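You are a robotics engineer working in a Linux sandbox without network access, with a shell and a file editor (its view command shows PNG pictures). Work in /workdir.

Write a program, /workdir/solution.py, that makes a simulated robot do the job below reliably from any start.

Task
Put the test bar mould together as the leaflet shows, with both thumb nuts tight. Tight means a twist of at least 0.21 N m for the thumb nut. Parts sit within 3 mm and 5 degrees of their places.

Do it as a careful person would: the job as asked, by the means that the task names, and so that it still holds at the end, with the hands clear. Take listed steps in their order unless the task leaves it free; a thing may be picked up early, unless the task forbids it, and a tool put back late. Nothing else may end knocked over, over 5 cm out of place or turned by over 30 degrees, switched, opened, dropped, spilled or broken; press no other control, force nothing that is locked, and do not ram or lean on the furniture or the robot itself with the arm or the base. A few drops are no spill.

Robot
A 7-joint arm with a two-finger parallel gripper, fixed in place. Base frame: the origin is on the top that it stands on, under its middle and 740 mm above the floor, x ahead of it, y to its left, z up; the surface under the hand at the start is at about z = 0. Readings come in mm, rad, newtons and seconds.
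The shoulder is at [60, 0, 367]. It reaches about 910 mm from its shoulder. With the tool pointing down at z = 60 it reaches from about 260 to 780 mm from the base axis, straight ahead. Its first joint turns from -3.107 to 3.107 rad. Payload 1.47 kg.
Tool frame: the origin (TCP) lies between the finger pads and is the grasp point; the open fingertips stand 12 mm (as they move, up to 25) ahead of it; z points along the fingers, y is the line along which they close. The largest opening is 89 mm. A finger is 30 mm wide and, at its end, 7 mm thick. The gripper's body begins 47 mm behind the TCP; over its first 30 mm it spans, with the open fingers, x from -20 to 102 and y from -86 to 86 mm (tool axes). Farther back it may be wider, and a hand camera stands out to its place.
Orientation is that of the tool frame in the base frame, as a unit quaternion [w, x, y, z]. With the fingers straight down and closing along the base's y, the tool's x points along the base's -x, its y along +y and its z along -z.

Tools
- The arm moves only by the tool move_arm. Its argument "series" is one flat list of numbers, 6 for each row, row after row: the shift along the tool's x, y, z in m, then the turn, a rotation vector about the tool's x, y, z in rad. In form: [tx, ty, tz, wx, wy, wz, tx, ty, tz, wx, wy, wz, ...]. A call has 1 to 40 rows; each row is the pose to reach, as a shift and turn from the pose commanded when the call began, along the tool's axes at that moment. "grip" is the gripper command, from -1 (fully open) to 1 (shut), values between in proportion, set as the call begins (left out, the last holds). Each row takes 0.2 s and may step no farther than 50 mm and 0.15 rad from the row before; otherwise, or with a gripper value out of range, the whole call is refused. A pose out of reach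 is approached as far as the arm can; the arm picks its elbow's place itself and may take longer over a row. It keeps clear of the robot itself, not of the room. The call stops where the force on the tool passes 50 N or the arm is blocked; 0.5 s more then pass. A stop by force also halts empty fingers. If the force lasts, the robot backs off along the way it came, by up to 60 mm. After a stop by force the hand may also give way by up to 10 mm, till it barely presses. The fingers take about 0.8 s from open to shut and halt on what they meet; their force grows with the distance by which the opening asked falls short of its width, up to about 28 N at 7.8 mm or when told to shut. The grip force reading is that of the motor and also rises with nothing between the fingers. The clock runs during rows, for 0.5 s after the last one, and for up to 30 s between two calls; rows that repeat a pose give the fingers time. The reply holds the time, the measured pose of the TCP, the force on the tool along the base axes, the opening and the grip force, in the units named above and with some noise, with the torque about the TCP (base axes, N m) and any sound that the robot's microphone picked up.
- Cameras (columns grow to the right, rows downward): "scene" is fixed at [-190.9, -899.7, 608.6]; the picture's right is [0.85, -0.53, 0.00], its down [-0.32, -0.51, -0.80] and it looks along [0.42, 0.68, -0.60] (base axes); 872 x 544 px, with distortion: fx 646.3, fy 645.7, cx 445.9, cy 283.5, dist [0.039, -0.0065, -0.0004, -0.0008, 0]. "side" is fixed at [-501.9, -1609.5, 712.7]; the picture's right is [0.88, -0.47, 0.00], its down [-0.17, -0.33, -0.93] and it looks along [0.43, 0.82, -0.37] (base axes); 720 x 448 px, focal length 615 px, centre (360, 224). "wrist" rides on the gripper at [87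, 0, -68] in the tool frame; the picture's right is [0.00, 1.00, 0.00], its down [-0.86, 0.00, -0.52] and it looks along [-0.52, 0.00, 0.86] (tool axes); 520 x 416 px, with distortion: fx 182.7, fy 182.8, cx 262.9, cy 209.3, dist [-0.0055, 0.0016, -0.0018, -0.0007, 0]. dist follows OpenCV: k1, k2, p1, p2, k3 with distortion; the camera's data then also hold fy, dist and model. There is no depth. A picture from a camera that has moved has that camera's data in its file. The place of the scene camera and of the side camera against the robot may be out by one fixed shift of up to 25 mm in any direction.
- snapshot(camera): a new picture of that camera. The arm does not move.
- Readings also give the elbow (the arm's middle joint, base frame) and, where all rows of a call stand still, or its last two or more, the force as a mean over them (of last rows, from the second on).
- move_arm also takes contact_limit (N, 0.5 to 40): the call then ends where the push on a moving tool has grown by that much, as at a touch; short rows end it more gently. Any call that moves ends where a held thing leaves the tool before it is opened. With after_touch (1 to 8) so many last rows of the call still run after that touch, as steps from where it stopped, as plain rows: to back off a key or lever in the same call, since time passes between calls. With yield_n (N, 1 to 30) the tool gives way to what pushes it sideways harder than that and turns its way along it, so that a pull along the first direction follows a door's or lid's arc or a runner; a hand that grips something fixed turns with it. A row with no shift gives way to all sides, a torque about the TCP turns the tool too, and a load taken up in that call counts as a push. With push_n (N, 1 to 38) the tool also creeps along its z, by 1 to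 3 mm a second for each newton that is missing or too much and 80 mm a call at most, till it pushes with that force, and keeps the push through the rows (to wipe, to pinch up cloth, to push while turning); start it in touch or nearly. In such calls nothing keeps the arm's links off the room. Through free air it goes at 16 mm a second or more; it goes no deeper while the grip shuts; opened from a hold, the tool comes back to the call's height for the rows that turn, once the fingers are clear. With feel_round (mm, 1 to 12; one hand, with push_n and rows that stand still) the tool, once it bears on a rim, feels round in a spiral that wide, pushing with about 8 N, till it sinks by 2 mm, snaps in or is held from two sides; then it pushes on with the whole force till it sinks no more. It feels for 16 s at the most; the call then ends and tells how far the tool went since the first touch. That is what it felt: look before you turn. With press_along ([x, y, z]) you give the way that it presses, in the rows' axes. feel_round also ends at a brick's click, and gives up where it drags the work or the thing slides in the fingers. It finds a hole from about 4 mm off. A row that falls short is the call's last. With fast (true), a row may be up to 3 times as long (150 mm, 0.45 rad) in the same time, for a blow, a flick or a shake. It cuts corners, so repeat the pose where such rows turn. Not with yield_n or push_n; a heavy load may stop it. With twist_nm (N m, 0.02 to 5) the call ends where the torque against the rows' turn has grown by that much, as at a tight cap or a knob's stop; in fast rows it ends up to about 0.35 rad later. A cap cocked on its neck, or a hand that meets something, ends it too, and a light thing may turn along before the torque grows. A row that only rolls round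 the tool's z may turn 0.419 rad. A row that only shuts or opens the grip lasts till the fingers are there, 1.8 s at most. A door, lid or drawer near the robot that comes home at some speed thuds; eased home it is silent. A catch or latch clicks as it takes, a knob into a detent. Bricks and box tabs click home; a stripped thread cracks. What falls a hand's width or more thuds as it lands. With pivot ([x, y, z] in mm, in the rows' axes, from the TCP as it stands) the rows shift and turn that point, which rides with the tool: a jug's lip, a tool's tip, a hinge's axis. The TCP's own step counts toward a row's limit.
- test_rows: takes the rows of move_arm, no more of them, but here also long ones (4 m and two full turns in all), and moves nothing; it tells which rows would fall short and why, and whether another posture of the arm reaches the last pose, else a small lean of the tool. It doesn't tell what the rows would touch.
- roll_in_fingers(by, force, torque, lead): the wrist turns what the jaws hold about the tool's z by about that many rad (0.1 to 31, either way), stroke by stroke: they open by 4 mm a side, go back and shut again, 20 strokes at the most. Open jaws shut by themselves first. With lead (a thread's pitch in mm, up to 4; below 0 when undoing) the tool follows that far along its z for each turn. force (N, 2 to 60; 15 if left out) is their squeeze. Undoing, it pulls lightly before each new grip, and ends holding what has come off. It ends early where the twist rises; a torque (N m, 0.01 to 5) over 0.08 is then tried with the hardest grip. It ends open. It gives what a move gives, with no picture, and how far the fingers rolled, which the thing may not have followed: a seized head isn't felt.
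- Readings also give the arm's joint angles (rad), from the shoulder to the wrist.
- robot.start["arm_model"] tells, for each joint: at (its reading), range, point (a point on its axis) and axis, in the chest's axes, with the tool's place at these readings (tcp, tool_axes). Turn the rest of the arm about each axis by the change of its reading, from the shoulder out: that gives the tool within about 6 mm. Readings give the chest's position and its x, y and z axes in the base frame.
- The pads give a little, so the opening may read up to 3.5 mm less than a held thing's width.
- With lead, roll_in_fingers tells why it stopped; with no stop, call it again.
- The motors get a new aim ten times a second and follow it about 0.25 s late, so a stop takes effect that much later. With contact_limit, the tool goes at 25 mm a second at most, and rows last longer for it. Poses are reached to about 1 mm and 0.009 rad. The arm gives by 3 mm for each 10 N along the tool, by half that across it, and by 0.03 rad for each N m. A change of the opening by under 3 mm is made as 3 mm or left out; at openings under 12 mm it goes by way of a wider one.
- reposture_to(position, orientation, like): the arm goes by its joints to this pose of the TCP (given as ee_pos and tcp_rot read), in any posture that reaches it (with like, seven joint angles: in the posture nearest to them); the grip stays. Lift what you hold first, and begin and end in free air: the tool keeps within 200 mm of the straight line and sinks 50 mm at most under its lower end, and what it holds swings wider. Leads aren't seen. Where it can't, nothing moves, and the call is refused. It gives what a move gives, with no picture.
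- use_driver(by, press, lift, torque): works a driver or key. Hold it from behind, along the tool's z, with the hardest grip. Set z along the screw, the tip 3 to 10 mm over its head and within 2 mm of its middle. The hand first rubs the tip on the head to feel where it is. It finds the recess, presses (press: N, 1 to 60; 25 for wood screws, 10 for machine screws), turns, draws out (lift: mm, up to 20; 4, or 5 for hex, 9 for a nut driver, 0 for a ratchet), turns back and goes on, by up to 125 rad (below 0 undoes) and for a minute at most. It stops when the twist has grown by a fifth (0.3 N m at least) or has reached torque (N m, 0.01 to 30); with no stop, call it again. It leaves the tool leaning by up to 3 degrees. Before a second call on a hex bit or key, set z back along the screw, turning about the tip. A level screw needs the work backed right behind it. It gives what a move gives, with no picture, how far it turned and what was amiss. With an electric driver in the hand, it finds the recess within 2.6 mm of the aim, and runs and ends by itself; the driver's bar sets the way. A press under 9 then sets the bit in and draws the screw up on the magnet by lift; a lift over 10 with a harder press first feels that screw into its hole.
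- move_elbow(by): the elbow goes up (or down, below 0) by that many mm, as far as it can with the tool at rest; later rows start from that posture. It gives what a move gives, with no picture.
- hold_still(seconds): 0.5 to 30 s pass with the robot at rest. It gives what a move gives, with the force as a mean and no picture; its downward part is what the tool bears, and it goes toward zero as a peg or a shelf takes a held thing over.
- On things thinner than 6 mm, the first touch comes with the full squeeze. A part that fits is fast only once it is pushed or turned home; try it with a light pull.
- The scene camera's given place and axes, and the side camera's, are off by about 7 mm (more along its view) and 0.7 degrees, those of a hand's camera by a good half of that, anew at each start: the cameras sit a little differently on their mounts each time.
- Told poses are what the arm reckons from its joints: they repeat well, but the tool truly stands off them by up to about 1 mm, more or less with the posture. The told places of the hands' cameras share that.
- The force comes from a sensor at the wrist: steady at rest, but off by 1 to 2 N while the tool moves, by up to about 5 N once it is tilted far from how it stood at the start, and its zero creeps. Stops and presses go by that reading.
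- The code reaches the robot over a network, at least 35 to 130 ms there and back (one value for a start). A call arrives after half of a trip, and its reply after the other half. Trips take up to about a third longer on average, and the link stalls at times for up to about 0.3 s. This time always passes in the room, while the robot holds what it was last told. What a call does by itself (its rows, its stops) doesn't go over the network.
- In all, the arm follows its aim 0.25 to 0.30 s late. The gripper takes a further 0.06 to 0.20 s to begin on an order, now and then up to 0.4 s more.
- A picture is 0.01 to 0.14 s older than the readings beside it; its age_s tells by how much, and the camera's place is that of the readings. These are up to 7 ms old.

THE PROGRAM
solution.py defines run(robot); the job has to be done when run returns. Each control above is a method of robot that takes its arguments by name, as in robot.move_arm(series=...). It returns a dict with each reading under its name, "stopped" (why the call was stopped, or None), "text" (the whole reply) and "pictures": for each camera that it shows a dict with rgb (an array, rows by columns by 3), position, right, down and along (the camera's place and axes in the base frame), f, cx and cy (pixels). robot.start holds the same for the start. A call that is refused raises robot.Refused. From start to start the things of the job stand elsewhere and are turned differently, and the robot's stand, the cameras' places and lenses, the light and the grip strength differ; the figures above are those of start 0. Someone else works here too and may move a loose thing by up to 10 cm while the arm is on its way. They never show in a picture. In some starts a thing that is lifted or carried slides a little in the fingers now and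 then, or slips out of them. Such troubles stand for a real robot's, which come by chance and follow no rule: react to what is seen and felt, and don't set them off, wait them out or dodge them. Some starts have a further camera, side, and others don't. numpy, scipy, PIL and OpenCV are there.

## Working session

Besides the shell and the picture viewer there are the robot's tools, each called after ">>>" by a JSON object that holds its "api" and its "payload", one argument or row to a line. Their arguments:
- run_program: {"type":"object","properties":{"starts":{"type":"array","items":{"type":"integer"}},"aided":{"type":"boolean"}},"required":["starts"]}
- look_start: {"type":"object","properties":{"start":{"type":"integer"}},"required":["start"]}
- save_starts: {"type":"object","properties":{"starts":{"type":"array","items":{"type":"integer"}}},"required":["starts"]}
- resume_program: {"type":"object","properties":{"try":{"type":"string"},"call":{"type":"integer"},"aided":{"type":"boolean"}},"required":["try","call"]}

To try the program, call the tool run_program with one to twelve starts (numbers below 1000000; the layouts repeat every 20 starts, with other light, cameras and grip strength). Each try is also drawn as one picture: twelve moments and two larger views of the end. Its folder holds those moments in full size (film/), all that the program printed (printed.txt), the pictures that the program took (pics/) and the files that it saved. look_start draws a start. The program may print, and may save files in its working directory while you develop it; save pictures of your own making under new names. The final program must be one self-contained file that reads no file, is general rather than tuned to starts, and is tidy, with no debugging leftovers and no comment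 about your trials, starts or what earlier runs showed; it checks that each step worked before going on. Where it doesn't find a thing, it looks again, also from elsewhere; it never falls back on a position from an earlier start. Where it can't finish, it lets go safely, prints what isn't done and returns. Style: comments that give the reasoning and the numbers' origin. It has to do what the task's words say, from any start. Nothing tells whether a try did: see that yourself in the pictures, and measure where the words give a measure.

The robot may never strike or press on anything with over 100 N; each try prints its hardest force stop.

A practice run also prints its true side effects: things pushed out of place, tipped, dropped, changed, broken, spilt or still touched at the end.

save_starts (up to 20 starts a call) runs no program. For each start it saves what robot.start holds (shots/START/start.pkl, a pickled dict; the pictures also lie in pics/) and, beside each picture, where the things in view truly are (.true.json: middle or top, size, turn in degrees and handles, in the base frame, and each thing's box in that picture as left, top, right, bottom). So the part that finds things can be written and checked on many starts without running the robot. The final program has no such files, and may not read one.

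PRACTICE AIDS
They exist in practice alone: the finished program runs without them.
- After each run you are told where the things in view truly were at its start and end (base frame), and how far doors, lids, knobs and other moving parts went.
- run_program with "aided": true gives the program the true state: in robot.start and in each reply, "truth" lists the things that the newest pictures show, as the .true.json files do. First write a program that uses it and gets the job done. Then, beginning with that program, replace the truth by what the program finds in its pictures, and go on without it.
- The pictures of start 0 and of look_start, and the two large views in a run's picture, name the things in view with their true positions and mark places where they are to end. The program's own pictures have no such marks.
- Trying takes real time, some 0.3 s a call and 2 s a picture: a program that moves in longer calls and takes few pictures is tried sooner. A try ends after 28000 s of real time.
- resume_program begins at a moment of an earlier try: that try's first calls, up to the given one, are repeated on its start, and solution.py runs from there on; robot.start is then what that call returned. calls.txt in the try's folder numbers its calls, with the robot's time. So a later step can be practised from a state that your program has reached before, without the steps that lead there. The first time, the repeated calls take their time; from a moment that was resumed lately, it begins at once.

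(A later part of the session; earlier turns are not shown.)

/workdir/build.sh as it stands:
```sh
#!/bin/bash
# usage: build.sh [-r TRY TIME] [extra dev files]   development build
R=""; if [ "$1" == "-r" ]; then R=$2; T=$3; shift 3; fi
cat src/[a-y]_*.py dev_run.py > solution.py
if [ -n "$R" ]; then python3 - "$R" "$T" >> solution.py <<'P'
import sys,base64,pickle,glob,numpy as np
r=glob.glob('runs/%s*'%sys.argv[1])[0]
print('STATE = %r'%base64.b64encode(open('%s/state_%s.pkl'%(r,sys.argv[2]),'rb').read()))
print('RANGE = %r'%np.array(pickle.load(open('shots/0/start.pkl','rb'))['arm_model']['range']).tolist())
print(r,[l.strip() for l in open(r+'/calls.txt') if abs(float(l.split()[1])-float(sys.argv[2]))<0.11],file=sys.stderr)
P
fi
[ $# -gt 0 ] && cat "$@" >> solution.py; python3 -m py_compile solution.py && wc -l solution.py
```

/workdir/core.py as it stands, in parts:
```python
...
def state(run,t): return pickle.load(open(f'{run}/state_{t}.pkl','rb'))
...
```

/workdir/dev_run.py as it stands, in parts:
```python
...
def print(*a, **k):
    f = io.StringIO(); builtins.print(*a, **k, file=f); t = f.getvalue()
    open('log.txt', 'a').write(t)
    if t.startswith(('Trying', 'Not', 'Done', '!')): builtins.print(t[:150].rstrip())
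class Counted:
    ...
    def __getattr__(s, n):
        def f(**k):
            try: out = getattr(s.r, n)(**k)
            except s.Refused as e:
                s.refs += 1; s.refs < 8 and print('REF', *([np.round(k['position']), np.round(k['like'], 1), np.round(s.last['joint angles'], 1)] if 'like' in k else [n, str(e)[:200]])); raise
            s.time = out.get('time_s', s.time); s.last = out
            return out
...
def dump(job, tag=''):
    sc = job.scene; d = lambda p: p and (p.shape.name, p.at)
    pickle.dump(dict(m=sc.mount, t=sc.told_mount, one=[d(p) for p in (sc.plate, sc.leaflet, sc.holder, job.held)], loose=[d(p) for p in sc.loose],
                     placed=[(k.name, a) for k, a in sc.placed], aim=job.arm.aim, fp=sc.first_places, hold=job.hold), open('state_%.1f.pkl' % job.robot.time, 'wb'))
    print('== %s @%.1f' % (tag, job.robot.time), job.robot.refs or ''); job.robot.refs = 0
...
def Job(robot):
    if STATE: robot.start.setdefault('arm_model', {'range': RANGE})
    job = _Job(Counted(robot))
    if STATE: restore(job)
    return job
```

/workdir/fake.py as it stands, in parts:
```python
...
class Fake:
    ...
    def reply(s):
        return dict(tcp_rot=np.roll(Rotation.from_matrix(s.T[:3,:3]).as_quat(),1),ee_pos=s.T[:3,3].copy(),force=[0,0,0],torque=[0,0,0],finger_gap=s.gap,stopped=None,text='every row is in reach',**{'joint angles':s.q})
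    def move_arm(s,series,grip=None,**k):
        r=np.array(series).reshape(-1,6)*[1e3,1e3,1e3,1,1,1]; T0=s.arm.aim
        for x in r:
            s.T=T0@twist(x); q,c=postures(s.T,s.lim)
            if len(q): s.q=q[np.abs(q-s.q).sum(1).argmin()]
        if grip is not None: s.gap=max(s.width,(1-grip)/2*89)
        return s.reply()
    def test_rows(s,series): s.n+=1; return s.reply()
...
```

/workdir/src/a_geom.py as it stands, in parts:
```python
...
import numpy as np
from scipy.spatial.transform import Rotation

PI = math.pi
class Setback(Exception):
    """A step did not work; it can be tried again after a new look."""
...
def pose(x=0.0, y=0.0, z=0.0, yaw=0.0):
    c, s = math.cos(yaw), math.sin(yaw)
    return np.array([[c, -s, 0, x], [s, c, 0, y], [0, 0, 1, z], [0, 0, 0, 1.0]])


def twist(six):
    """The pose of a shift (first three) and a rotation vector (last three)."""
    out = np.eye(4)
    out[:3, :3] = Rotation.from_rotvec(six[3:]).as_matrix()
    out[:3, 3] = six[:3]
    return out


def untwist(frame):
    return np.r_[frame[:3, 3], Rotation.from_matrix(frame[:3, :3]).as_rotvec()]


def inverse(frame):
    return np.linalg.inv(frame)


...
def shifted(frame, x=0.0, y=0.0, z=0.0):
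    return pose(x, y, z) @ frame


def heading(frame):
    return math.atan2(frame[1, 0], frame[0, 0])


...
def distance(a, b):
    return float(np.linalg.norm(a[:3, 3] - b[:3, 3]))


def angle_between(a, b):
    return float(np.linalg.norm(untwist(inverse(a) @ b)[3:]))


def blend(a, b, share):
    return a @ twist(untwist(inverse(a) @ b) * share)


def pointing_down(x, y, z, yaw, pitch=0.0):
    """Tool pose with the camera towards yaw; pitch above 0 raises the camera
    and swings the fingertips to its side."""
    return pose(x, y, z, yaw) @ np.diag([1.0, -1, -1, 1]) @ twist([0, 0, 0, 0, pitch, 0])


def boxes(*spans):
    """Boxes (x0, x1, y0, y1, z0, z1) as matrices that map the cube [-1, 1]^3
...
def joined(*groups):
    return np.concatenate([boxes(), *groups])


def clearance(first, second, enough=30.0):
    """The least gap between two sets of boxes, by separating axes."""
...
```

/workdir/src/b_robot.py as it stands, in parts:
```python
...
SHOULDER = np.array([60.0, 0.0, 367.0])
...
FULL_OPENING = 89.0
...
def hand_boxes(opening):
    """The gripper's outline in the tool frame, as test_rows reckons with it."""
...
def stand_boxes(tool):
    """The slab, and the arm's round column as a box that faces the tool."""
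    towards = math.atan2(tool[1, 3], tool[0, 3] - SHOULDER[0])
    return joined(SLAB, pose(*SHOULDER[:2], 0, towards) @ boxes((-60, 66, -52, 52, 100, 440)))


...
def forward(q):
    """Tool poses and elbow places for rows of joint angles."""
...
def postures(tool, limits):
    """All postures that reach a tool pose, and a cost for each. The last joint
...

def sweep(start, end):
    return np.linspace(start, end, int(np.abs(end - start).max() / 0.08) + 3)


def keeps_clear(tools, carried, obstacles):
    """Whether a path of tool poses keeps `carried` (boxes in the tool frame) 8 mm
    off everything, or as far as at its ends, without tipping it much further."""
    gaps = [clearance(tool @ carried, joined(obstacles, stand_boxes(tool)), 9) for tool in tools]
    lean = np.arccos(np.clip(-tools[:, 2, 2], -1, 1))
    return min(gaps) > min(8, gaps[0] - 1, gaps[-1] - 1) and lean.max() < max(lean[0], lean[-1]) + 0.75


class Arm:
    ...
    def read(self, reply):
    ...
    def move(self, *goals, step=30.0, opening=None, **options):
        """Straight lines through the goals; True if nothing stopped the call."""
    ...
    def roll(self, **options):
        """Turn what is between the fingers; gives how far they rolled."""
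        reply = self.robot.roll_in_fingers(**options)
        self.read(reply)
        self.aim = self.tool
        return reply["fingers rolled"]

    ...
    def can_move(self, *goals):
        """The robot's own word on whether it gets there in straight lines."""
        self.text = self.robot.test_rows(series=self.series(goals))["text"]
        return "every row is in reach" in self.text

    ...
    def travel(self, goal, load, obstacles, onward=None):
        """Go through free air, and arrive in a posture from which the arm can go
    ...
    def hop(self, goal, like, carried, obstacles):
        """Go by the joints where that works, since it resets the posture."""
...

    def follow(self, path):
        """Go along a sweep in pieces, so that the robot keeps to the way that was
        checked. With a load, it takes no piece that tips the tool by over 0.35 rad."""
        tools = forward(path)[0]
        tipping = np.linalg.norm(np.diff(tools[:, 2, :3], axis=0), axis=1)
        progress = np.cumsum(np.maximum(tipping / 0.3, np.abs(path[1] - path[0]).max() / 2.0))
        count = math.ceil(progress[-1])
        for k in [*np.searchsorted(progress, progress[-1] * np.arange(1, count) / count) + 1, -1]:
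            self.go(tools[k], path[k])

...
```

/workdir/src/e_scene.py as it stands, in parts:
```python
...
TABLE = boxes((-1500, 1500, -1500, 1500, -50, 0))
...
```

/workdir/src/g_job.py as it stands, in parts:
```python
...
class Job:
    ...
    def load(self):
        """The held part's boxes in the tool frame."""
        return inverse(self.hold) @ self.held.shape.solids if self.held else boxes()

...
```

```bash
cd /workdir; cat core.py | head -80; cat fake.py; cat runs/025_start14/calls.txt | tail -30
```

```text
import glob,pickle
for _f in sorted(glob.glob('/workdir/src/[a-y]_*.py')): exec(compile(open(_f).read(),_f,'exec'))
np.set_printoptions(precision=3,suppress=True,linewidth=170)
def overlay(view,parts,others=None,sc=2,crop=None):
    im=cv2.resize(view.rgb[:,:,::-1],None,fx=sc,fy=sc,interpolation=cv2.INTER_CUBIC)
    m=cv2.resize(view.clear,None,fx=sc,fy=sc,interpolation=cv2.INTER_NEAREST)
    cs,_=cv2.findContours(m,cv2.RETR_LIST,cv2.CHAIN_APPROX_NONE); cv2.drawContours(im,cs,-1,(255,0,255),1)
    for p in parts:
        o=joined(solids_of(q for q in parts if q is not p),boxes() if others is None else others)
        pl,f,n,w=view.edges(p,1.5,o); at=view.pixels(carry(p.at,pl)); ok=(np.abs(((at-f)*n).sum(1))<1)&(w>.3)
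        for u,k in zip(at,ok): cv2.circle(im,tuple(int(round(x*16)) for x in (u+.5)*sc-.5),16,(0,255,0) if k else (0,0,255),-1,cv2.LINE_AA,4)
    if crop: im=im[crop[1]*sc:crop[3]*sc,crop[0]*sc:crop[2]*sc]
    return im
import json,os
NOM=np.eye(4); NOM[:3,:3]=np.array([[0,1,0],[-0.8563,0,-0.5165],[-0.5165,0,0.8563]]).T; NOM[:3,3]=[86.6,0,-68]
def load_view(png,opening=89,mount=None):
    p=json.load(open(png[:-4]+'.json')); p['rgb']=cv2.imread(png)[:,:,::-1].copy(); v=View(p)
    if mount is not None: v.eye=v.told@mount
    if 'wrist' in png: v.mask_hand(v.told@inverse(NOM),opening)
    return v
def wrist_files(run): return sorted(glob.glob(run+'/pics/*_wrist.png'),key=lambda f:int(os.path.basename(f).split('_')[0]))[1:]
def show(a): return '(%.1f,%.1f,%.1f|%.1f)'%(*a[:3,3],math.degrees(heading(a)))
NAMES={'slotted end bar':BAR,'clamp strap':STRAP,'divider strip':DIVIDER,'stop block':BLOCK,'thumb nut':NUT}
PLATES={1:(240,150,-90),5:(550,-240,180),7:(240,50,-90),9:(240,-150,-90),10:(240,-200,-90),15:(240,-150,-90)}
def truth(i):
    T={}
    for c in ['scene','wrist','side']:
        for t in json.load(open(f'/workdir/shots/{i%20}/pics/000_{c}.true.json'))['things']: T[(t['name'],tuple(t['centre']))]=t
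    P=[];plate=leaf=None
    for t in T.values():
        x,y=t['centre'][:2]; a=math.radians(t['yaw'])
        if t['name'] in NAMES:
            sh=NAMES[t['name']]; P.append(Part(sh,pose(x,y,HOLDER_FLOOR if sh is DIVIDER else 0,a+(PI/2 if sh in (BAR,STRAP) else 0))))
        if t['name']=='mould base plate': plate=Part(PLATE,pose(x,y,0,a))
        if t['name']=='leaflet': leaf=Part(LEAFLET,pose(x,y,0,a)@pose(0,-96.5))
    if plate is None: x,y,a=PLATES[i%20]; plate=Part(PLATE,pose(x,y,0,math.radians(a)))
    return plate,leaf,P
def start_of(run): return int(run.rstrip('/').split('start')[-1])
SH={s.name:s for s in (PLATE,BAR,STRAP,DIVIDER,BLOCK,NUT,HOLDER,LEAFLET)}
def state(run,t): return pickle.load(open(f'{run}/state_{t}.pkl','rb'))
def pic_index(run,t): return sum(1 for l in open(run+'/calls.txt') if l.split()[-1]=='snapshot' and float(l.split()[1])<t+0.15)
def st_view(run,S,i,opening):
    f=wrist_files(run)[i]; p=json.load(open(f[:-4]+'.json')); p['rgb']=cv2.imread(f)[:,:,::-1].copy(); v=View(p); v.eye=v.told@S['m']; v.mask_hand(v.told@inverse(S['t']),opening); return v
from core import *
import sys,time,io
class Fake:
    class Refused(Exception): pass
    def __init__(s,i):
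        s.start=pickle.load(open(f'/workdir/shots/{i}/start.pkl','rb')); s.lim=np.array(s.start['arm_model']['range'])
        s.q=np.array(s.start['joint angles']); s.T=forward(s.q[None])[0][0]; s.gap=89; s.n=0; s.log=[]; s.width=0
    def reply(s):
        return dict(tcp_rot=np.roll(Rotation.from_matrix(s.T[:3,:3]).as_quat(),1),ee_pos=s.T[:3,3].copy(),force=[0,0,0],torque=[0,0,0],finger_gap=s.gap,stopped=None,text='every row is in reach',**{'joint angles':s.q})
    def move_arm(s,series,grip=None,**k):
        r=np.array(series).reshape(-1,6)*[1e3,1e3,1e3,1,1,1]; T0=s.arm.aim
        for x in r:
            s.T=T0@twist(x); q,c=postures(s.T,s.lim)
            if len(q): s.q=q[np.abs(q-s.q).sum(1).argmin()]
        if grip is not None: s.gap=max(s.width,(1-grip)/2*89)
        return s.reply()
    def test_rows(s,series): s.n+=1; return s.reply()
    def reposture_to(s,position,orientation,like):
        s.q=np.array(like); s.T=np.eye(4); s.T[:3,:3]=Rotation.from_quat(np.roll(orientation,-1)).as_matrix(); s.T[:3,3]=position; s.log.append(position); return s.reply()
def world(i):
    r=Fake(i); j=Job(r); r.arm=j.arm; sc=j.scene; sc.plate,sc.leaflet,sc.loose=truth(i)
    if sc.leaflet is None: sc.leaflet=Part(LEAFLET,sc.plate.at@pose(0,320-96.5))
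    for p in sc.loose:
        if p.shape is BAR and carry(inverse(p.at),sc.plate.at[:3,3])[1]>0: p.at=p.at@pose(yaw=PI)
    d=[p.at for p in sc.loose if p.shape is DIVIDER]; sc.holder=Part(HOLDER,pose(*np.mean(d,0)[:2,3],0,heading(d[0])))
    sc.told_mount=NOM; sc.first_places=[p.at[:2,3] for p in [sc.plate,*sc.loose]]
    return r,j
if __name__=='__main__':
  for i in map(int,sys.argv[1:]):
    r,j=world(i); sc=j.scene; arm=j.arm; out=[]; t=time.time()
    for shape,places in seats():
        for seat in sorted(places,key=lambda at:(sc.plate.at@at)[0,3]):
            parts=[p for p in sc.loose if p.shape is shape]; part=parts[0]
            goals=[(0,seat)]+([(z/3,pose(z=z)@seat) for z in (4,8,12,15)] if shape is DIVIDER else [])
            r.width=0; arm.grip(shape.opening); r.n=0
            with contextlib.redirect_stdout(io.StringIO()) as f: plan=j.planner.choose(parts,goals)
            msg=shape.name.split()[-1][:3]
            if plan:
                part,part.at,hold,goal=plan; msg+='%.0f'%float(f.getvalue().split()[1]); r.log=[]
                try:
                    j.travel(part.at@hold); msg+=':%d'%len(r.log); r.log=[]; arm.move(part.at@hold); r.width=shape.width; arm.grip(0); j.held,j.hold=part,hold; sc.loose.remove(part); j.rise()
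                    aside=sc.plate.at@shifted(goal,x=-goal[0,3]/2)@hold; o=aside[:2,3]-SHOULDER[:2]
                    j.travel(shifted(aside,*(25*o/np.linalg.norm(o)))); j.travel(sc.plate.at@goal@hold); msg+='%d'%len(r.log); arm.move(sc.plate.at@goal@hold)
                except Setback as e: msg+=' NOWAY'
                j.held=None; j.rise()
            else: msg+=' NOPLAN'
            if part in sc.loose: sc.loose.remove(part)
            sc.place(shape,seat); out.append(msg)
    print(i,round(time.time()-t),' '.join(out),flush=True)
111 168.7 s reposture_to
112 171.1 s reposture_to
113 171.1 s test_rows
114 172.8 s move_arm
115 173.6 s move_arm
116 175.5 s reposture_to
117 175.5 s snapshot
118 177.1 s reposture_to
119 177.2 s test_rows
120 179.2 s reposture_to
121 181.5 s reposture_to
122 181.6 s test_rows
123 183.1 s move_arm
124 183.9 s move_arm
125 185.8 s reposture_to
126 185.8 s snapshot
127 187.3 s reposture_to
128 187.4 s test_rows
129 188.9 s reposture_to
130 188.9 s test_rows
131 190.5 s move_arm
132 191.3 s move_arm
133 193.2 s reposture_to
134 193.2 s snapshot
135 194.8 s reposture_to
136 194.8 s test_rows
137 196.2 s reposture_to
138 196.3 s test_rows
139 197.7 s move_arm
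140 198.5 s move_arm
```

```bash
cd /workdir; cat > t20.py <<'E'
from core import *
S=state('runs/025_start14','153.0')
lim=np.array(pickle.load(open('shots/0/start.pkl','rb'))['arm_model']['range'])
plate=S['one'][0][1]; hold=S['hold']
goal=plate@pose(-77,0,18,-PI/2)@hold
print(goal.round(2))
for dz in (67,45,20,0):
    q,c=postures(shifted(goal,z=dz),lim)
    print('dz',dz,len(q))
    c=c.copy()
    for _ in range(8):
        if not np.isfinite(c).any(): break
        k=c.argmin(); print('  ',q[k].round(2),'%.1f'%c[k], forward(q[k][None])[1][0].round()); c[np.abs(q-q[k]).max(1)<0.5]=np.inf
E
python3 t20.py
```

```text
[[  0.99  -0.     0.17 229.46]
 [ -0.    -1.    -0.    27.16]
 [  0.17   0.    -0.99  55.86]
 [  0.     0.     0.     1.  ]]
dz 67 255
   [ 1.04 -0.24 -0.45  3.01  2.38 -0.29 -1.81] 2.1 [ 67. -33. 663.]
   [ 0.58 -0.18 -0.15  2.94  2.73 -0.25 -2.31] 2.2 [ 63.  -8. 665.]
   [ 2.34  0.31 -2.52  3.02 -2.35 -0.3   2.21] 5.1 [ 49.  56. 659.]
   [ 2.65  0.22 -2.67  2.95 -2.71 -0.25  2.71] 5.6 [ 55.  30. 663.]
   [ 1.55 -0.43 -0.86  3.11  1.96 -0.47 -1.31] 6.5 [ 98. -93. 647.]
   [-0.36 -0.2   0.41  2.93 -2.84 -0.24  2.91] 12.9 [ 57.  23. 664.]
   [-2.58  0.18  3.    2.94  2.74 -0.25 -2.33] 14.1 [ 63.  -7. 665.]
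   [-0.68 -0.27  0.56  2.98 -2.5  -0.27  2.41] 18.7 [ 51.  43. 661.]
dz 45 237
   [ 0.51 -0.1   0.13  3.02  2.34 -0.12 -1.71] 2.6 [ 76.  17. 664.]
   [ 0.19 -0.07  0.28  2.95  2.68 -0.13 -2.21] 4.7 [ 85.  20. 663.]
   [ 2.6   0.1  -2.62  2.95 -2.71 -0.13  2.71] 5.5 [ 87.  14. 663.]
   [ 2.55  0.14 -2.73  3.01 -2.38 -0.12  2.21] 5.7 [ 78.  13. 664.]
   [ 2.96  0.07 -2.66  2.92  3.01 -0.13 -2.71] 9.5 [ 90.  19. 663.]
   [-2.95  0.07 -2.86  2.95  2.68 -0.13 -2.21] 9.9 [ 85.  20. 663.]
   [ 2.5   0.19 -2.82  3.11 -2.01 -0.12  1.71] 10.6 [ 64.  17. 664.]
   [-0.19 -0.07  0.48  2.92  3.01 -0.13 -2.71] 12.2 [ 90.  19. 663.]
dz 20 294
   [ 1.31  0.1  -0.86  2.93  2.76  0.01 -2.29] 1.0 [115.  52. 655.]
   [ 1.8   0.15 -1.16  2.99  2.45  0.06 -1.79] 1.2 [ 92.  74. 653.]
   [ 1.52 -0.11 -1.78  3.02 -2.35  0.09  2.09] 2.1 [109. -45. 657.]
   [ 2.07 -0.06 -2.22  2.97 -2.53  0.04  2.39] 3.0 [120. -23. 658.]
   [ 2.22  0.3  -1.37  3.08  2.16  0.2  -1.29] 4.1 [ 43. 107. 644.]
   [ 2.63 -0.05 -2.7   2.95 -2.66  0.02  2.59] 4.2 [125. -11. 657.]
   [ 0.21  0.06 -0.16  2.92 -2.85  0.    2.91] 4.6 [128.   6. 657.]
   [ 1.57  1.61 -1.21  3.11 -1.05 -1.59  1.61] 10.7 [108. 292. 338.]
dz 0 348
   [ 1.08  0.22 -0.6   2.92  2.76  0.11 -2.25] 0.8 [136.  79. 644.]
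   [ 1.58  0.3  -0.89  2.98  2.48  0.2  -1.75] 0.9 [100. 118. 637.]
   [ 1.79 -0.3  -2.13  3.02 -2.36  0.27  1.99] 2.7 [ 128. -101.  639.]
   [ 2.3  -0.2  -2.47  2.96 -2.56  0.17  2.37] 3.6 [149. -51. 646.]
   [ 2.05  0.52 -1.11  3.07  2.25  0.41 -1.25] 4.5 [ 26. 168. 610.]
   [ 2.83 -0.17 -2.85  2.92 -2.76  0.11  2.73] 5.2 [158. -16. 648.]
   [ 1.3  -0.64 -1.95  3.11 -2.2   0.59  1.49] 7.0 [  56. -196.  591.]
   [ 1.49  1.45 -1.11  3.11 -0.94 -1.45  1.51] 7.3 [129. 289. 378.]
```

```bash
cd /workdir; python3 - <<'E'
import re
s=open('dev_run.py').read()
s=s.replace("s.time = out.get('time_s', s.time); s.last = out","s.time = out.get('time_s', s.time); s.last = out if 'joint angles' in out else s.last")
open('dev_run.py','w').write(s)
E
cat > dev_x.py <<'E'

def run(robot):
    job = Job(robot); arm = job.arm; rng = np.random.default_rng(int(abs(robot.start['joint angles'][0]) * 1e3) + int(robot.start['pictures']['wrist']['rgb'].sum()))
    obstacles = joined(TABLE, boxes((-200, 900, -900, -110, 0, 60)))
    arm.move(shifted(arm.aim, z=80), opening=20)
    hand = hand_boxes(20); data = []
    def home(): arm.travel(pointing_down(380, 60, 250, 0), boxes(), obstacles)
    arm.travel(pointing_down(300, -150, 380, heading(arm.aim)), boxes(), obstacles); home()
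    def rec(kind, goal, n):
        q0, t0 = arm.joints, arm.tool
        ok = arm.can_move(goal); text = arm.text; path = [(arm.joints, arm.tool)]
        if ok:
            a = arm.aim
            for k in range(1, n + 1):
                done = arm.move(blend(a, goal, k / n), step=10); path.append((arm.joints, arm.tool))
                if not done: break
        data.append(dict(kind=kind, q0=q0, t0=t0, goal=goal, ok=ok, text=text, path=path)); return ok
    for i in range(150):
        tool = pointing_down(rng.uniform(190, 270), rng.uniform(-30, 140), 122, rng.integers(4) * PI / 2, rng.choice([0, 0, 0.15, -0.15, 0.3, -0.3]))
        low = shifted(tool, z=-60)
        if min(clearance(t @ hand, stand_boxes(t)) for t in (tool, low)) < 8: continue
        q, c = postures(tool, arm.limits)
        if not (c < 7).any(): continue
        like = q[rng.choice(np.nonzero(c < min(7, c.min() + 3))[0])]
        got = False
        for attempt in range(3):
            try:
                if keeps_clear(forward(sweep(arm.joints, like))[0], hand, obstacles):
                    arm.follow(sweep(arm.joints, like)); got = True; break
            except (robot.Refused, Setback) as e:
                data.append(dict(kind='ref', q0=arm.joints, like=like, text=str(e)))
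            try:
                up = shifted(tool, 90, 0, 70) if attempt else shifted(arm.aim, 70, 0, 50)
                arm.hop(up, like if attempt else arm.joints, hand, obstacles)
            except Setback: pass
        if not got: continue
        data.append(dict(kind='at', like=like, q0=arm.joints))
        if rec('down', low, 3):
            if abs(tool[2, 2]) > 0.999:
                rec('up', shifted(low, z=20), 1); here = arm.aim
                for sign in (1, -1):
                    for ang in (1.5, 0.7):
                        if all(clearance(here @ pose(yaw=sign * ang * s) @ hand, stand_boxes(here)) > 5 for s in (0.3, 0.6, 1)):
                            if rec('roll', here @ pose(yaw=sign * ang), 2): rec('back', here, 1)
                            break
            if not rec('up', shifted(arm.aim, z=122 - arm.aim[2, 3]), 1): arm.move(shifted(arm.aim, 40, 0, 40))
        pickle.dump(data, open('data.pkl', 'wb'))
    print('Done', len(data))
E
./build.sh dev_x.py
```

```text
1599 solution.py
```

>>> {"api": "run_program", "payload": {
  "starts": [5],
  "aided": true
}}

```text
start 5: the program ran to its end; ended at 1767 s after 1457 calls; force stops 0; side effects: none; picture: runs/026_start5/film.png
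truly, at the start (base frame, mm): slotted end bar middle [692.0, -320.0, 11.0], turned -180.0 degrees; clamp strap middle [758.0, -130.0, 5.0], turned 150.0 degrees; slotted end bar middle [775.0, -309.0, 11.0], turned -173.0 degrees; clamp strap middle [870.0, -105.0, 5.0], turned 162.0 degrees; divider strip middle [322.0, -263.0, 23.0], turned -164.0 degrees; divider strip middle [331.0, -294.0, 23.0], turned -164.0 degrees; divider strip middle [340.0, -325.0, 23.0], turned -164.0 degrees; divider strip middle [348.0, -355.0, 23.0], turned -164.0 degrees; divider strip middle [357.0, -386.0, 23.0], turned -164.0 degrees; stop block middle [185.0, -157.0, 19.0], turned -176.0 degrees; stop block middle [281.0, -157.0, 19.0], turned -169.0 degrees; stop block middle [192.0, -231.0, 19.0], turned 173.0 degrees; thumb nut middle [93.0, -315.0, 9.0], turned -156.0 degrees; thumb nut middle [118.0, -237.0, 9.0], turned 158.0 degrees; divider holder middle [340.0, -325.0, 10.0], turned -164.0 degrees
truly, at the end (base frame, mm): slotted end bar middle [692.0, -320.0, 11.0], turned -180.0 degrees; clamp strap middle [758.0, -130.0, 5.0], turned 150.0 degrees; slotted end bar middle [775.0, -309.0, 11.0], turned -173.0 degrees; clamp strap middle [870.0, -105.0, 5.0], turned 162.0 degrees; divider strip middle [322.0, -263.0, 23.0], turned -164.0 degrees; divider strip middle [331.0, -294.0, 23.0], turned -164.0 degrees; divider strip middle [340.0, -325.0, 23.0], turned -164.0 degrees; divider strip middle [348.0, -355.0, 23.0], turned -164.0 degrees; divider strip middle [357.0, -386.0, 23.0], turned -164.0 degrees; stop block middle [185.0, -157.0, 19.0], turned -176.0 degrees; stop block middle [281.0, -157.0, 19.0], turned -169.0 degrees; stop block middle [192.0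, -231.0, 19.0], turned 173.0 degrees; thumb nut middle [93.0, -315.0, 9.0], turned -156.0 degrees; thumb nut middle [118.0, -237.0, 9.0], turned 158.0 degrees; divider holder middle [340.0, -325.0, 10.0], turned -164.0 degrees; mould base plate middle [550.0, -240.0, 33.0], turned 180.0 degrees
Done 424
```

```bash
cd /workdir; cat > t21.py <<'E'
from core import *
import re
D=pickle.load(open('runs/026_start5/data.pkl','rb'))
print(collections.Counter((d['kind'],d.get('ok')) for d in D))
print('at err',np.array([np.abs(d['like']-d['q0']).max() for d in D if d['kind']=='at']).round(2).max())
for d in D:
    if d['kind'] in('down','roll','up','back') and not d['ok']:
        t=d['text']; print(d['kind'],d['q0'].round(2),d['t0'][:3,3].round(),re.sub(r'.*?(can|would)',r'\1',t,1)[:75])
for d in D:
    if d['kind']=='ref': print('ref',d['q0'].round(1),d['like'].round(1),d['text'][:50])
E
python3 t21.py
```

```text
Counter({('up', True): 118, ('at', None): 88, ('down', True): 85, ('roll', True): 57, ('back', True): 57, ('ref', None): 9, ('roll', False): 7, ('down', False): 3})
at err 0.23
roll [ 2.68 -0.75 -1.79  2.79  1.74 -0.74 -2.56] [241. 133.  82.] would fall short: row 1 (row 1: joint 7 at its end (1 is at the shoulder); 
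roll [ 1.17  0.34 -0.97  2.72 -2.23 -0.36  2.49] [256.  94.  82.] would fall short: row 1 (row 1: joint 7 at its end (1 is at the shoulder); 
down [ 1.69 -0.18 -1.6   2.76  2.65 -0.41  0.55] [246. -18. 122.] would fall short: row 1 (row 1: the arm would meet the robot's body; short 
down [ 1.14 -0.26 -0.89  2.96  2.6  -0.4  -2.37] [190.  -2. 122.] would fall short: row 1 (row 1: the arm would meet the robot's body; short 
down [ 2.13 -0.15 -1.66  2.76  2.75 -0.4   2.4 ] [234.  58. 122.] would fall short: row 1 (row 1: joint 1, 7 at its end (1 is at the shoulder
roll [ 2.55 -0.27 -2.16  2.79  2.27 -0.3   2.8 ] [254.  24.  82.] would fall short: row 1 (row 1: joint 1, 5, 7 at its end (1 is at the shoul
roll [ 2.6  -0.21 -2.16  2.84  2.37 -0.25  2.76] [232.  29.  83.] would fall short: row 1 (row 1: joint 1, 5, 7 at its end (1 is at the shoul
roll [ 2.42 -0.24 -2.09  2.84  2.27 -0.27  2.74] [241.   7.  82.] would fall short: row 1 (row 1: joint 1, 5, 7 at its end (1 is at the shoul
roll [ 2.42 -0.24 -2.09  2.84  2.27 -0.27  2.74] [241.   7.  82.] would fall short: row 1 (row 1: the arm would meet the robot's body; short 
roll [ 1.55  0.31 -1.32  2.92 -2.   -0.33  2.26] [211.  95.  82.] would fall short: row 1 (row 1: joint 7 at its end (1 is at the shoulder); 
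ref [-0.2 -0.3  0.2  3.1  0.4  0.4  0.4] [-0.3 -0.4  0.3  3.1  0.8  0.6  0.8] it found no way there; nothing moved
ref [-0.2 -0.3  0.2  2.8  0.3  0.6  0.6] [-0.3 -0.4  0.3  3.1  0.8  0.6  0.8] it found no way there; nothing moved
ref [-0.3 -0.3  0.2  2.8  0.5  0.8  1.1] [-0.3 -0.4  0.3  3.1  0.8  0.6  0.8] it found no way there; nothing moved
ref [-0.2 -0.5  0.7  3.   0.9  0.7  0. ] [-0.5 -0.5  1.   3.   0.7  0.9 -0.2] it found no way there; nothing moved
ref [-0.1 -0.3  0.5  2.7  0.5  0.8  0.2] [-0.5 -0.5  1.   3.   0.7  0.9 -0.2] it found no way there; nothing moved
ref [-0.3 -0.3  0.6  2.7  0.3  1.   0. ] [-0.5 -0.5  1.   3.   0.7  0.9 -0.2] it found no way there; nothing moved
ref [ 0.2 -0.5  0.7  3.1  0.5  0.5  2.2] [ 0.  -0.5  0.9  3.1  0.3  0.6  2.1] it found no way there; nothing moved
ref [ 0.1 -0.4  0.5  2.8  0.2  0.7  2.2] [ 0.  -0.5  0.9  3.1  0.3  0.6  2.1] it found no way there; nothing moved
ref [ 0.  -0.4  0.5  2.8 -0.1  0.8  2.1] [ 0.  -0.5  0.9  3.1  0.3  0.6  2.1] it found no way there; nothing moved/workdir/t21.py:8: DeprecationWarning: 'count' is passed as positional argument
  t=d['text']; print(d['kind'],d['q0'].round(2),d['t0'][:3,3].round(),re.sub(r'.*?(can|would)',r'\1',t,1)[:75])
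```

```bash
cd /workdir; cat > t21.py <<'E'
from core import *
D=pickle.load(open('runs/026_start5/data.pkl','rb'))
def jac(q):
    T=forward(np.vstack([q,q+1e-4*np.eye(7)]))[0]
    J=np.array([np.r_[(t[:3,3]-T[0][:3,3])/1e3,Rotation.from_matrix(t[:3,:3]@T[0][:3,:3].T).as_rotvec()] for t in T[1:]]).T/1e-4
    return J
def track(q,goal_delta,n=30):
    q=q.copy(); T0=forward(q[None])[0][0]
    for k in range(1,n+1):
        G=T0@twist(untwist(goal_delta)*k/n)
        for _ in range(2):
            T=forward(q[None])[0][0]; e=np.r_[(G[:3,3]-T[:3,3])/1e3,Rotation.from_matrix(G[:3,:3]@T[:3,:3].T).as_rotvec()]
            q+=np.linalg.pinv(jac(q))@e
    return q
k=0
for d in D:
    if d['kind'] in('down','roll','back') and d['ok'] and k<45:
        k+=1
        q0,t0=d['path'][0]; q1,t1=d['path'][-1]
        p=track(q0,inverse(t0)@t1)
        print(d['kind'][:2],q0.round(2),(q1-q0).round(2),(q1-p).round(2),'%.1f'%distance(t1,d['goal']))
E
python3 t21.py
```

```text
do [ 2.59  0.3  -2.25  2.94 -2.27 -0.16  2.65] [-0.17 -0.52  0.08  0.01 -0.03  0.5  -0.15] [-0.14 -0.03  0.11  0.01  0.03  0.03 -0.06] 0.6
do [ 1.93  0.81 -1.62  2.83 -2.24 -0.68  1.02] [-0.3  -0.1   0.37  0.01  0.25  0.24 -0.18] [ 0. -0. -0.  0.  0. -0. -0.] 0.4
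do [ 1.81  0.32 -1.79  2.86 -2.39 -0.47  0.89] [-1.39 -0.16  1.26  0.12  0.56  0.39 -0.73] [ 0.12  0.02 -0.1  -0.02 -0.05 -0.02  0.07] 0.2
ro [ 1.24  0.26 -1.29  2.93 -2.08 -0.28  0.49] [ 0.21  0.26 -0.18  0.06  0.34 -0.24  1.2 ] [-0.   -0.01  0.   -0.   -0.01  0.01  0.  ] 0.4
ba [ 1.45  0.52 -1.47  2.99 -1.74 -0.52  1.69] [-0.21 -0.26  0.19 -0.07 -0.35  0.23 -1.18] [-0.  0. -0. -0.  0. -0. -0.] 0.5
ro [ 1.24  0.26 -1.28  2.92 -2.08 -0.3   0.5 ] [-0.16 -0.05  0.2  -0.04 -0.19  0.04 -0.47] [-0. -0.  0.  0. -0.  0.  0.] 0.3
ba [ 1.09  0.22 -1.09  2.88 -2.28 -0.25  0.03] [ 0.17  0.06 -0.2   0.04  0.19 -0.04  0.48] [-0. -0. -0.  0. -0.  0.  0.] 0.4
do [ 0.87  0.14 -0.26  2.64  2.94 -0.46 -0.76] [-0.09  0.22  0.13 -0.02 -0.08  0.2   0.13] [-0.06 -0.01  0.09  0.01 -0.12 -0.    0.15] 0.7
do [-0.37  0.29  1.14  2.6   2.56 -0.49 -0.3 ] [ 0.49  0.11 -0.44  0.06 -0.37  0.18  0.44] [-0.    0.    0.    0.   -0.01 -0.    0.  ] 0.4
ro [-0.06  0.36  0.87  2.64  2.31 -0.38 -0.  ] [ 0.35 -0.06 -0.43 -0.06  0.4   0.07  1.05] [-0.01  0.    0.02  0.   -0.01 -0.    0.02] 0.3
ba [ 0.29  0.3   0.43  2.58  2.71 -0.31  1.04] [-0.38  0.07  0.47  0.07 -0.43 -0.07 -1.02] [-0.01  0.    0.01  0.   -0.01 -0.    0.02] 0.5
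ro [-0.09  0.37  0.9   2.65  2.28 -0.38  0.02] [-0.27  0.16  0.31  0.08 -0.36 -0.15 -1.13] [ 0.02 -0.02 -0.02 -0.    0.02  0.02 -0.01] 0.5
ba [-0.36  0.53  1.21  2.73  1.92 -0.53 -1.11] [ 0.29 -0.17 -0.33 -0.08  0.36  0.16  1.14] [-0.01  0.    0.01  0.   -0.01 -0.    0.01] 0.1
do [ 1.86  0.66 -1.62  2.82 -2.39 -0.56  1.09] [-0.39 -0.08  0.43  0.01  0.23  0.25 -0.18] [ 0.01  0.   -0.01  0.    0.01 -0.   -0.01] 0.3
do [ 1.79  0.79 -1.54  2.73 -1.93 -0.86 -0.79] [-0.25 -0.02  0.32  0.04  0.29  0.15 -0.25] [-0.01 -0.02  0.01 -0.   -0.01  0.02  0.01] 0.3
ro [ 1.62  0.74 -1.32  2.75 -1.76 -0.73 -0.94] [ 0.06  0.15 -0.04  0.01  0.08 -0.14  1.45] [-0. -0.  0.  0.  0.  0. -0.] 0.5
ba [ 1.68  0.89 -1.36  2.77 -1.68 -0.87  0.52] [-0.05 -0.14  0.04 -0.01 -0.07  0.13 -1.47] [-0.    0.01  0.   -0.    0.   -0.01  0.  ] 0.4
ro [ 1.62  0.75 -1.33  2.76 -1.75 -0.74 -0.95] [-0.15 -0.23  0.14 -0.04 -0.2   0.22 -1.35] [ 0. -0. -0. -0.  0.  0. -0.] 0.7
ba [ 1.47  0.52 -1.18  2.72 -1.95 -0.52 -2.31] [ 0.17  0.25 -0.15  0.03  0.19 -0.23  1.38] [-0. -0.  0. -0. -0. -0. -0.] 0.8
do [ 1.98  0.21 -2.4   2.94 -2.38 -0.3   2.  ] [-0.08 -0.44  0.   -0.01 -0.02  0.41 -0.11] [-0.15 -0.02  0.11  0.02  0.08  0.03 -0.13] 0.8
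do [ 1.96 -0.16 -1.79  2.73  2.74 -0.41 -1.02] [ 0.89 -0.11 -0.73  0.1  -0.64  0.23  0.82] [-0.01  0.    0.01  0.01 -0.04  0.    0.05] 0.8
ro [ 2.48 -0.26 -2.18  2.8   2.3  -0.29 -0.47] [ 0.17  0.02 -0.22 -0.04  0.2   0.02  1.25] [-0.18 -0.01  0.23  0.03 -0.19 -0.01  0.25] 0.4
ba [ 2.64 -0.23 -2.4   2.75  2.5  -0.27  0.78] [-0.36 -0.09  0.44  0.09 -0.43 -0.08 -1.  ] [-0.01 -0.01  0.01  0.   -0.02 -0.01  0.02] 0.5
ro [ 2.29 -0.32 -1.96  2.85  2.07 -0.34 -0.22] [-0.23 -0.26  0.22  0.06 -0.31 -0.25 -1.22] [-0.   -0.01  0.   -0.   -0.   -0.01 -0.  ] 0.2
ba [ 2.06 -0.58 -1.74  2.91  1.76 -0.59 -1.44] [ 0.21  0.26 -0.2  -0.06  0.31  0.24  1.23] [ 0.01  0.   -0.01 -0.    0.    0.   -0.  ] 0.4
do [ 1.68 -0.73 -1.38  2.89  2.15 -0.52  2.8 ] [ 0.55  0.34 -0.6  -0.02 -0.    0.44 -0.03] [-0.01 -0.06 -0.05 -0.06  0.2  -0.06 -0.26] 0.2
do [ 1.    0.43 -1.11  2.65 -2.58 -0.69  2.51] [-0.29  0.16  0.28  0.    0.26  0.14 -0.27] [ 0.01  0.   -0.01  0.    0.01 -0.   -0.01] 0.5
do [ 0.82 -0.96 -1.38  3.04 -1.31  0.98 -0.87] [ 0.34  0.11 -0.46 -0.08 -0.36 -0.17  0.22] [ 0.01  0.02 -0.    0.    0.   -0.02  0.  ] 0.2
ro [ 1.04 -0.82 -1.68  3.   -1.55  0.82 -0.73] [ 0.01  0.03 -0.   -0.    0.01 -0.03  1.5 ] [ 0.  0. -0. -0. -0. -0.  0.] 0.3
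ba [ 1.04 -0.8  -1.68  3.   -1.54  0.79  0.77] [-0.01 -0.03 -0.01  0.   -0.02  0.03 -1.5 ] [-0. -0. -0. -0. -0.  0. -0.] 0.4
ro [ 1.04 -0.83 -1.69  3.   -1.55  0.82 -0.74] [-0.   -0.01  0.    0.    0.    0.01 -1.5 ] [ 0.    0.01 -0.    0.    0.   -0.01  0.  ] 0.4
ba [ 1.04 -0.83 -1.69  3.   -1.55  0.83 -2.23] [ 0.    0.01  0.   -0.    0.   -0.    1.5 ] [-0.   -0.01 -0.   -0.   -0.01  0.01 -0.  ] 0.3
do [ 1.49 -1.08 -1.4   3.09 -1.36  1.09 -1.71] [ 0.29  0.12 -0.45 -0.08 -0.38 -0.16  0.2 ] [ 0.01  0.02 -0.    0.    0.   -0.02  0.01] 0.5
ro [ 1.68 -0.95 -1.68  3.04 -1.61  0.94 -1.59] [-0.01 -0.05 -0.    0.   -0.01  0.05  1.5 ] [-0.01 -0.01 -0.    0.   -0.    0.01 -0.  ] 0.6
ba [ 1.67 -1.   -1.69  3.04 -1.62  0.99 -0.09] [ 0.01  0.04  0.01  0.    0.01 -0.04 -1.5 ] [ 0.    0.01  0.    0.    0.   -0.01  0.  ] 0.2
ro [ 1.68 -0.95 -1.68  3.04 -1.61  0.95 -1.58] [ 0.01  0.04  0.   -0.   -0.01 -0.04 -1.47] [-0.    0.    0.    0.    0.   -0.01 -0.  ] 2.2
ba [ 1.7  -0.92 -1.68  3.04 -1.62  0.91 -3.05] [-0.01 -0.02 -0.    0.    0.01  0.02  1.48] [ 0.01  0.02  0.   -0.    0.01 -0.01  0.  ] 0.6
do [ 0.96  0.59 -1.06  2.46 -2.46 -0.83 -0.68] [-0.19  0.13  0.21 -0.01  0.18  0.12 -0.15] [-0.   -0.    0.01 -0.   -0.01  0.    0.01] 0.5
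do [ 1.26  0.37 -1.6   2.79 -2.32 -0.52 -1.09] [-0.77 -0.06  0.71  0.1   0.49  0.27 -0.59] [-0.02 -0.    0.01 -0.   -0.01  0.    0.01] 0.9
ro [ 0.79  0.32 -1.15  2.83 -2.09 -0.35 -1.36] [ 0.24  0.24 -0.23  0.06  0.31 -0.22  1.22] [-0.   -0.01  0.   -0.   -0.01  0.    0.  ] 0.5
ba [ 1.03  0.56 -1.38  2.89 -1.78 -0.57 -0.15] [-0.24 -0.25  0.23 -0.07 -0.33  0.22 -1.21] [-0. -0.  0. -0. -0.  0.  0.] 0.7
ro [ 0.79  0.32 -1.15  2.83 -2.1  -0.34 -1.36] [-0.37 -0.08  0.46 -0.09 -0.43  0.08 -0.99] [-0.02 -0.    0.03 -0.01 -0.03  0.    0.04] 0.6
ba [ 0.42  0.24 -0.69  2.74 -2.53 -0.26 -2.35] [ 0.38  0.09 -0.47  0.09  0.43 -0.08  1.  ] [ 0.02  0.01 -0.02  0.01  0.03 -0.   -0.03] 0.2
do [ 2.52 -0.63 -1.6   2.74  2.04 -0.72 -2.81] [ 0.31 -0.02 -0.36  0.06 -0.38  0.12  0.36] [-0.04 -0.05  0.03  0.   -0.03 -0.05  0.02] 0.5
ro [ 2.73 -0.64 -1.83  2.79  1.8  -0.64 -2.58] [ 0.11  0.15 -0.1  -0.03  0.14  0.14  1.39] [-0.12 -0.1   0.13  0.03 -0.15 -0.09  0.14] 0.5
```

```bash
cd /workdir; mkdir -p bak; cp -r src bak/src_025; python3 - <<'E'
s=open('src/a_geom.py').read()
s=s.replace("from scipy.spatial.transform","from scipy.spatial.distance import cdist\nfrom scipy.spatial.transform")
s=s.replace('''def pointing_down(''','''def steps_through(poses, length, turn):
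    """The poses after the first, with more between them, at most a length and a turn apart."""
    out = []
    for a, b in zip(poses, poses[1:]):
        count = max(1, math.ceil(max(distance(a, b) / length, angle_between(a, b) / turn)))
        out += [blend(a, b, k / count) for k in range(1, count + 1)]
    return out


def pointing_down(''')
open('src/a_geom.py','w').write(s)

s=open('src/b_robot.py').read()
a=s.index("def sweep(start, end):")
s=s[:a]+'''def postures_along(tools, limits):
    """The postures for the first of some tool poses, each with the highest cost that
    it meets in going straight on through the others. On a straight line the robot
    moves its joints as little as it can, so each step leads to the nearest posture."""
    first, cost = postures(tools[0], limits)
    q = first
    for tool in steps_through(tools, 22, 0.4):
        further, strain = postures(tool, limits)
        if not len(further) or not len(first):
            return first[:0], cost[:0]
        leaps = cdist(q, further)
        nearest = leaps.argmin(1)
        # A leap means a singular posture or a joint at its end.
        q, cost = further[nearest], np.maximum(cost, strain[nearest] + (np.maximum(0, leaps.min(1) - 0.4) / 0.15) ** 2)
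    return first, cost


def sweep(start, end):
    return np.linspace(start, end, int(np.abs(end - start).max() / 0.08) + 3)


def keeps_clear(tools, carried, obstacles):
    """Whether a path of tool poses keeps `carried` (boxes in the tool frame) 8 mm
    off everything, or as far as at its ends, without tipping it much further."""
    gaps = [clearance(tool @ carried, joined(obstacles, stand_boxes(tool)), 9) for tool in tools]
    lean = np.arccos(np.clip(-tools[:, 2, 2], -1, 1))
    return min(gaps) > min(8, gaps[0] - 1, gaps[-1] - 1) and lean.max() < max(lean[0], lean[-1]) + 0.75


class Arm:
    """Moves in the base frame. `aim` is the pose last commanded, `tool` the one read,
    `load` the boxes of what is held, in the tool frame. `shunned` lists postures
    from which the arm could not go on."""

    def __init__(self, robot):
        self.robot = robot
        self.limits = np.array(robot.start["arm_model"]["range"], float)
        self.read(robot.start)
        self.aim, self.load, self.shunned = self.tool, boxes(), []

    def read(self, reply):
        self.tool = np.eye(4)
        self.tool[:3, :3] = Rotation.from_quat(np.roll(reply["tcp_rot"], -1)).as_matrix()
        self.tool[:3, 3] = reply["ee_pos"]
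        self.joints = np.array(reply["joint angles"], float)
        self.force = np.array(reply["force"], float)
        self.torque = np.array(reply["torque"], float)
        self.opening = reply["finger_gap"]
        self.stopped = reply["stopped"]
        self.text = reply["text"]  #dev

    def carried(self):
        return joined(hand_boxes(self.opening), self.load)

    def series(self, rows):
        units = [1e-3, 1e-3, 1e-3, 1, 1, 1]
        return [float(v) for row in rows for v in untwist(inverse(self.aim) @ row) * units]

    def move(self, *goals, step=30.0, turn=0.13, opening=None, **options):
        """Straight lines through the goals, a step or a turn every 0.2 s; True if
        nothing stopped the call."""
        rows = steps_through([self.aim, *goals], step, turn)
        if opening is not None:
            options["grip"] = float(np.clip(1 - 2 * opening / FULL_OPENING, -1, 1))
        # A call's rows are turns from its start, which have to keep under half a turn.
        most = min(36, int(3.1 / turn))
        while rows:
            now, rows = rows[:most], rows[most:]
            self.read(self.robot.move_arm(series=self.series(now), **options))
            if self.stopped:
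                self.aim = self.aim_after_stop(now[-1])
                return False
            self.aim = now[-1]
            # A row that falls short ends the call without a stop.
            if distance(self.aim, self.tool) > 6 or angle_between(self.aim, self.tool) > 0.05:
                print('SHORT', self.joints.round(2), self.text[self.text.find('elbow') + 27:][:150])  #dev
                self.aim = self.tool
                self.shunned.append(self.joints)
                raise Setback("the arm fell short of a pose")
        return True

    def aim_after_stop(self, goal):
        way = goal[:3, 3] - self.aim[:3, 3]
        if "row's line" not in self.stopped or np.linalg.norm(way) < 0.01:
            return self.tool
        return blend(self.aim, goal, way @ (self.tool[:3, 3] - self.aim[:3, 3]) / (way @ way))

    def grip(self, opening):
        self.move(self.aim, opening=opening)

    def feel(self, radius, push):
        """Press straight down and feel round for a hole."""
        self.read(self.robot.move_arm(series=[0.0] * 18, push_n=push, feel_round=radius,
                                      press_along=(-self.aim[2, :3]).tolist()))
        self.aim = self.tool

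    def strain(self, *tools):
        """The cost of the best posture for going straight through some poses;
        infinite if one is out of reach."""
        return postures_along(tools, self.limits)[1].min(initial=math.inf)

    def verdict(self, *goals):
        return self.robot.test_rows(series=self.series(goals))["text"]

    def can_move(self, *goals):
        """The robot's own word on whether it gets there in straight lines."""
        return "every row is in reach" in self.verdict(*goals)

    def allows(self, tool):
        """Its word on whether some posture holds this pose clear of itself."""
        verdict = self.verdict(tool)
        return "every row is in reach" in verdict or "another posture" in verdict

    def choices(self, line):
        """The postures to begin a line of poses with, and their costs."""
        q, cost = postures_along(line, self.limits)
        for joints in self.shunned:
            cost[np.abs(q - joints)[:, :6].max(1) < 0.6] += 6
        return q, cost

    def sweeps(self, start, line, like, obstacles):
        """Postures to begin a line with whose joint sweep from `start` is clear,
        best first; with `like`, those near that posture."""
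        q, cost = self.choices(line)
        for other, weight in ((start, 0.06), (start if like is None else like, 0.03 if like is None else 0.6)):
            cost = cost + weight * ((q - other) ** 2 * [1, 1, 1, 1, 1, 1, 0.3]).sum(1)
        limit = cost.min(initial=math.inf) + 4
        for _ in range(4):
            if not (cost < limit).any():
                return
            best = q[cost.argmin()]
            if keeps_clear(forward(sweep(start, best))[0], self.carried(), obstacles):
                yield best
            cost[np.abs(q - best).max(1) < 0.9] = math.inf

    def routes(self, line):
        """Routes to the start of a line, as lists of (line, posture to be like), the
        shortest first. Close to its column the arm is folded tight and can't turn the
        wrist over, so the longer ones leave in the present posture and come back in the last."""
        q, cost = self.choices(line)
        if not len(q):
            return
        ends, first, last = [self.aim, line[0]], self.joints, q[cost.argmin()]
        radius = [math.hypot(*(t[:2, 3] - SHOULDER[:2])) for t in ends]
        bearing = [math.atan2(t[1, 3], t[0, 3] - SHOULDER[0]) for t in ends]
        yield [(line, None)]
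        for lift, least in ((25, 260), (70, 320), (70, 0), (130, 290), (230, 330)):
            way = []
            for share in (0, 0.5, 1):
                point = blend(*ends, share)
                r, b = max(least, np.interp(share, [0, 1], radius)), np.interp(share, [0, 1], bearing)
                point[:3, 3] = SHOULDER[0] + r * math.cos(b), r * math.sin(b), point[2, 3] + lift
                way.append([point])
            out, middle, back, end = zip(way + [line], (first, None, last, last))
            yield from ([back, end], [out, (line, None)], [out, back, end], [out, middle, back, end])

    def travel(self, obstacles, goal, *onward):
        """Go through free air, and arrive in a posture from which the arm can go
        straight on through the onward poses."""
        line = [goal, *onward]
        q, cost = self.choices(line)
        # A short way is gone straight, if the present posture is about as good as any.
        near = (len(q) and distance(self.aim, goal) < 60 and angle_between(self.aim, goal) < 0.2
                and cost[np.linalg.norm(q - self.joints, axis=1).argmin()] < cost.min() + 2)
        arrived = near and self.slide(goal, obstacles)
        for _ in range(5):
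            if not (arrived or self.take_route(line, obstacles)):
                break
            if not onward or self.can_move(*onward):
                return
            print('SHUN', self.joints.round(1), self.verdict(*onward)[30:130])  #dev
            self.shunned.append(self.joints)
            arrived = False
        print('joints', self.joints.round(2))  #dev
        raise Setback("no clear way to %s" % goal[:3, 3].round())

    def take_route(self, line, obstacles):
        for route in self.routes(line):
            joints = self.joints
            for leg, like in route:
                joints = None if joints is None else next(self.sweeps(joints, leg, like, obstacles), None)
            if joints is not None and all(self.hop(leg, like, obstacles) for leg, like in route):
                return True
        return False

    def hop(self, line, like, obstacles):
        """Go by the joints where that works, since it resets the posture."""
        start = self.joints
        for posture in self.sweeps(start, line, like, obstacles):
            with contextlib.suppress(self.robot.Refused):
                self.follow(sweep(start, posture))
                return True
            if self.joints is not start:
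                return False
        return 1 < distance(self.aim, line[0]) < 150 and self.slide(line[0], obstacles)

    def slide(self, goal, obstacles):
        """Go in a straight line if that is clear and the robot says that it can."""
        line = np.array([blend(self.aim, goal, share) for share in np.linspace(0, 1, 9)])
        return keeps_clear(line, self.carried(), obstacles) and self.can_move(goal) and self.move(goal)

'''+s[s.index("    def follow(self, path):"):]
open('src/b_robot.py','w').write(s)
E
grep -n "travel(\|strain(\|\.load\b\|carried()" src/[e-g]_*.py | cut -c1-150
```

```text
src/e_scene.py:60:            options.append((self.arm.strain(tool) + 6 * blind + 0.7 * alike + 2 * pitch ** 2 + 5 * far, tool))
src/e_scene.py:63:                self.arm.travel(tool, boxes(), self.obstacles())
src/e_scene.py:74:            self.arm.travel(pointing_down(x, y, SURVEY_HEIGHT, yaw + turn), boxes(), self.obstacles())
src/f_plan.py:48:        return ((6 - gap) / 3) ** 2 + max(self.arm.strain(way[0]), self.arm.strain(way[-1]))
src/g_job.py:33:        return joined(hand_boxes(self.arm.opening), self.load())
src/g_job.py:35:    def travel(self, tool, descend=True):
src/g_job.py:37:        self.arm.travel(at_height(tool, self.carried(), CARRY), self.load(), self.scene.obstacles(self.held),
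src/g_job.py:42:        carried, start = self.carried(), self.arm.aim
src/g_job.py:49:            if all(clearance(t @ self.load(), SLAB) > 4 for t in steps) if self.held else True:
src/g_job.py:61:        self.travel(planned)
src/g_job.py:67:        self.arm.move(at_height(target, self.carried(), CARRY), at_height(target, self.carried(), 50), step=15)
src/g_job.py:120:        self.travel(shifted(aside, *(25 * outward / np.linalg.norm(outward))), descend=False)
src/g_job.py:122:        self.travel(plate @ goal @ (self.hold if self.held else hold))
src/g_job.py:191:        self.travel(at @ self.hold)
src/g_job.py:275:        self.travel(min((scene.plate.at @ seat @ pointing_down(0, 0, height, yaw) for yaw in np.arange(12) * PI / 6),
```

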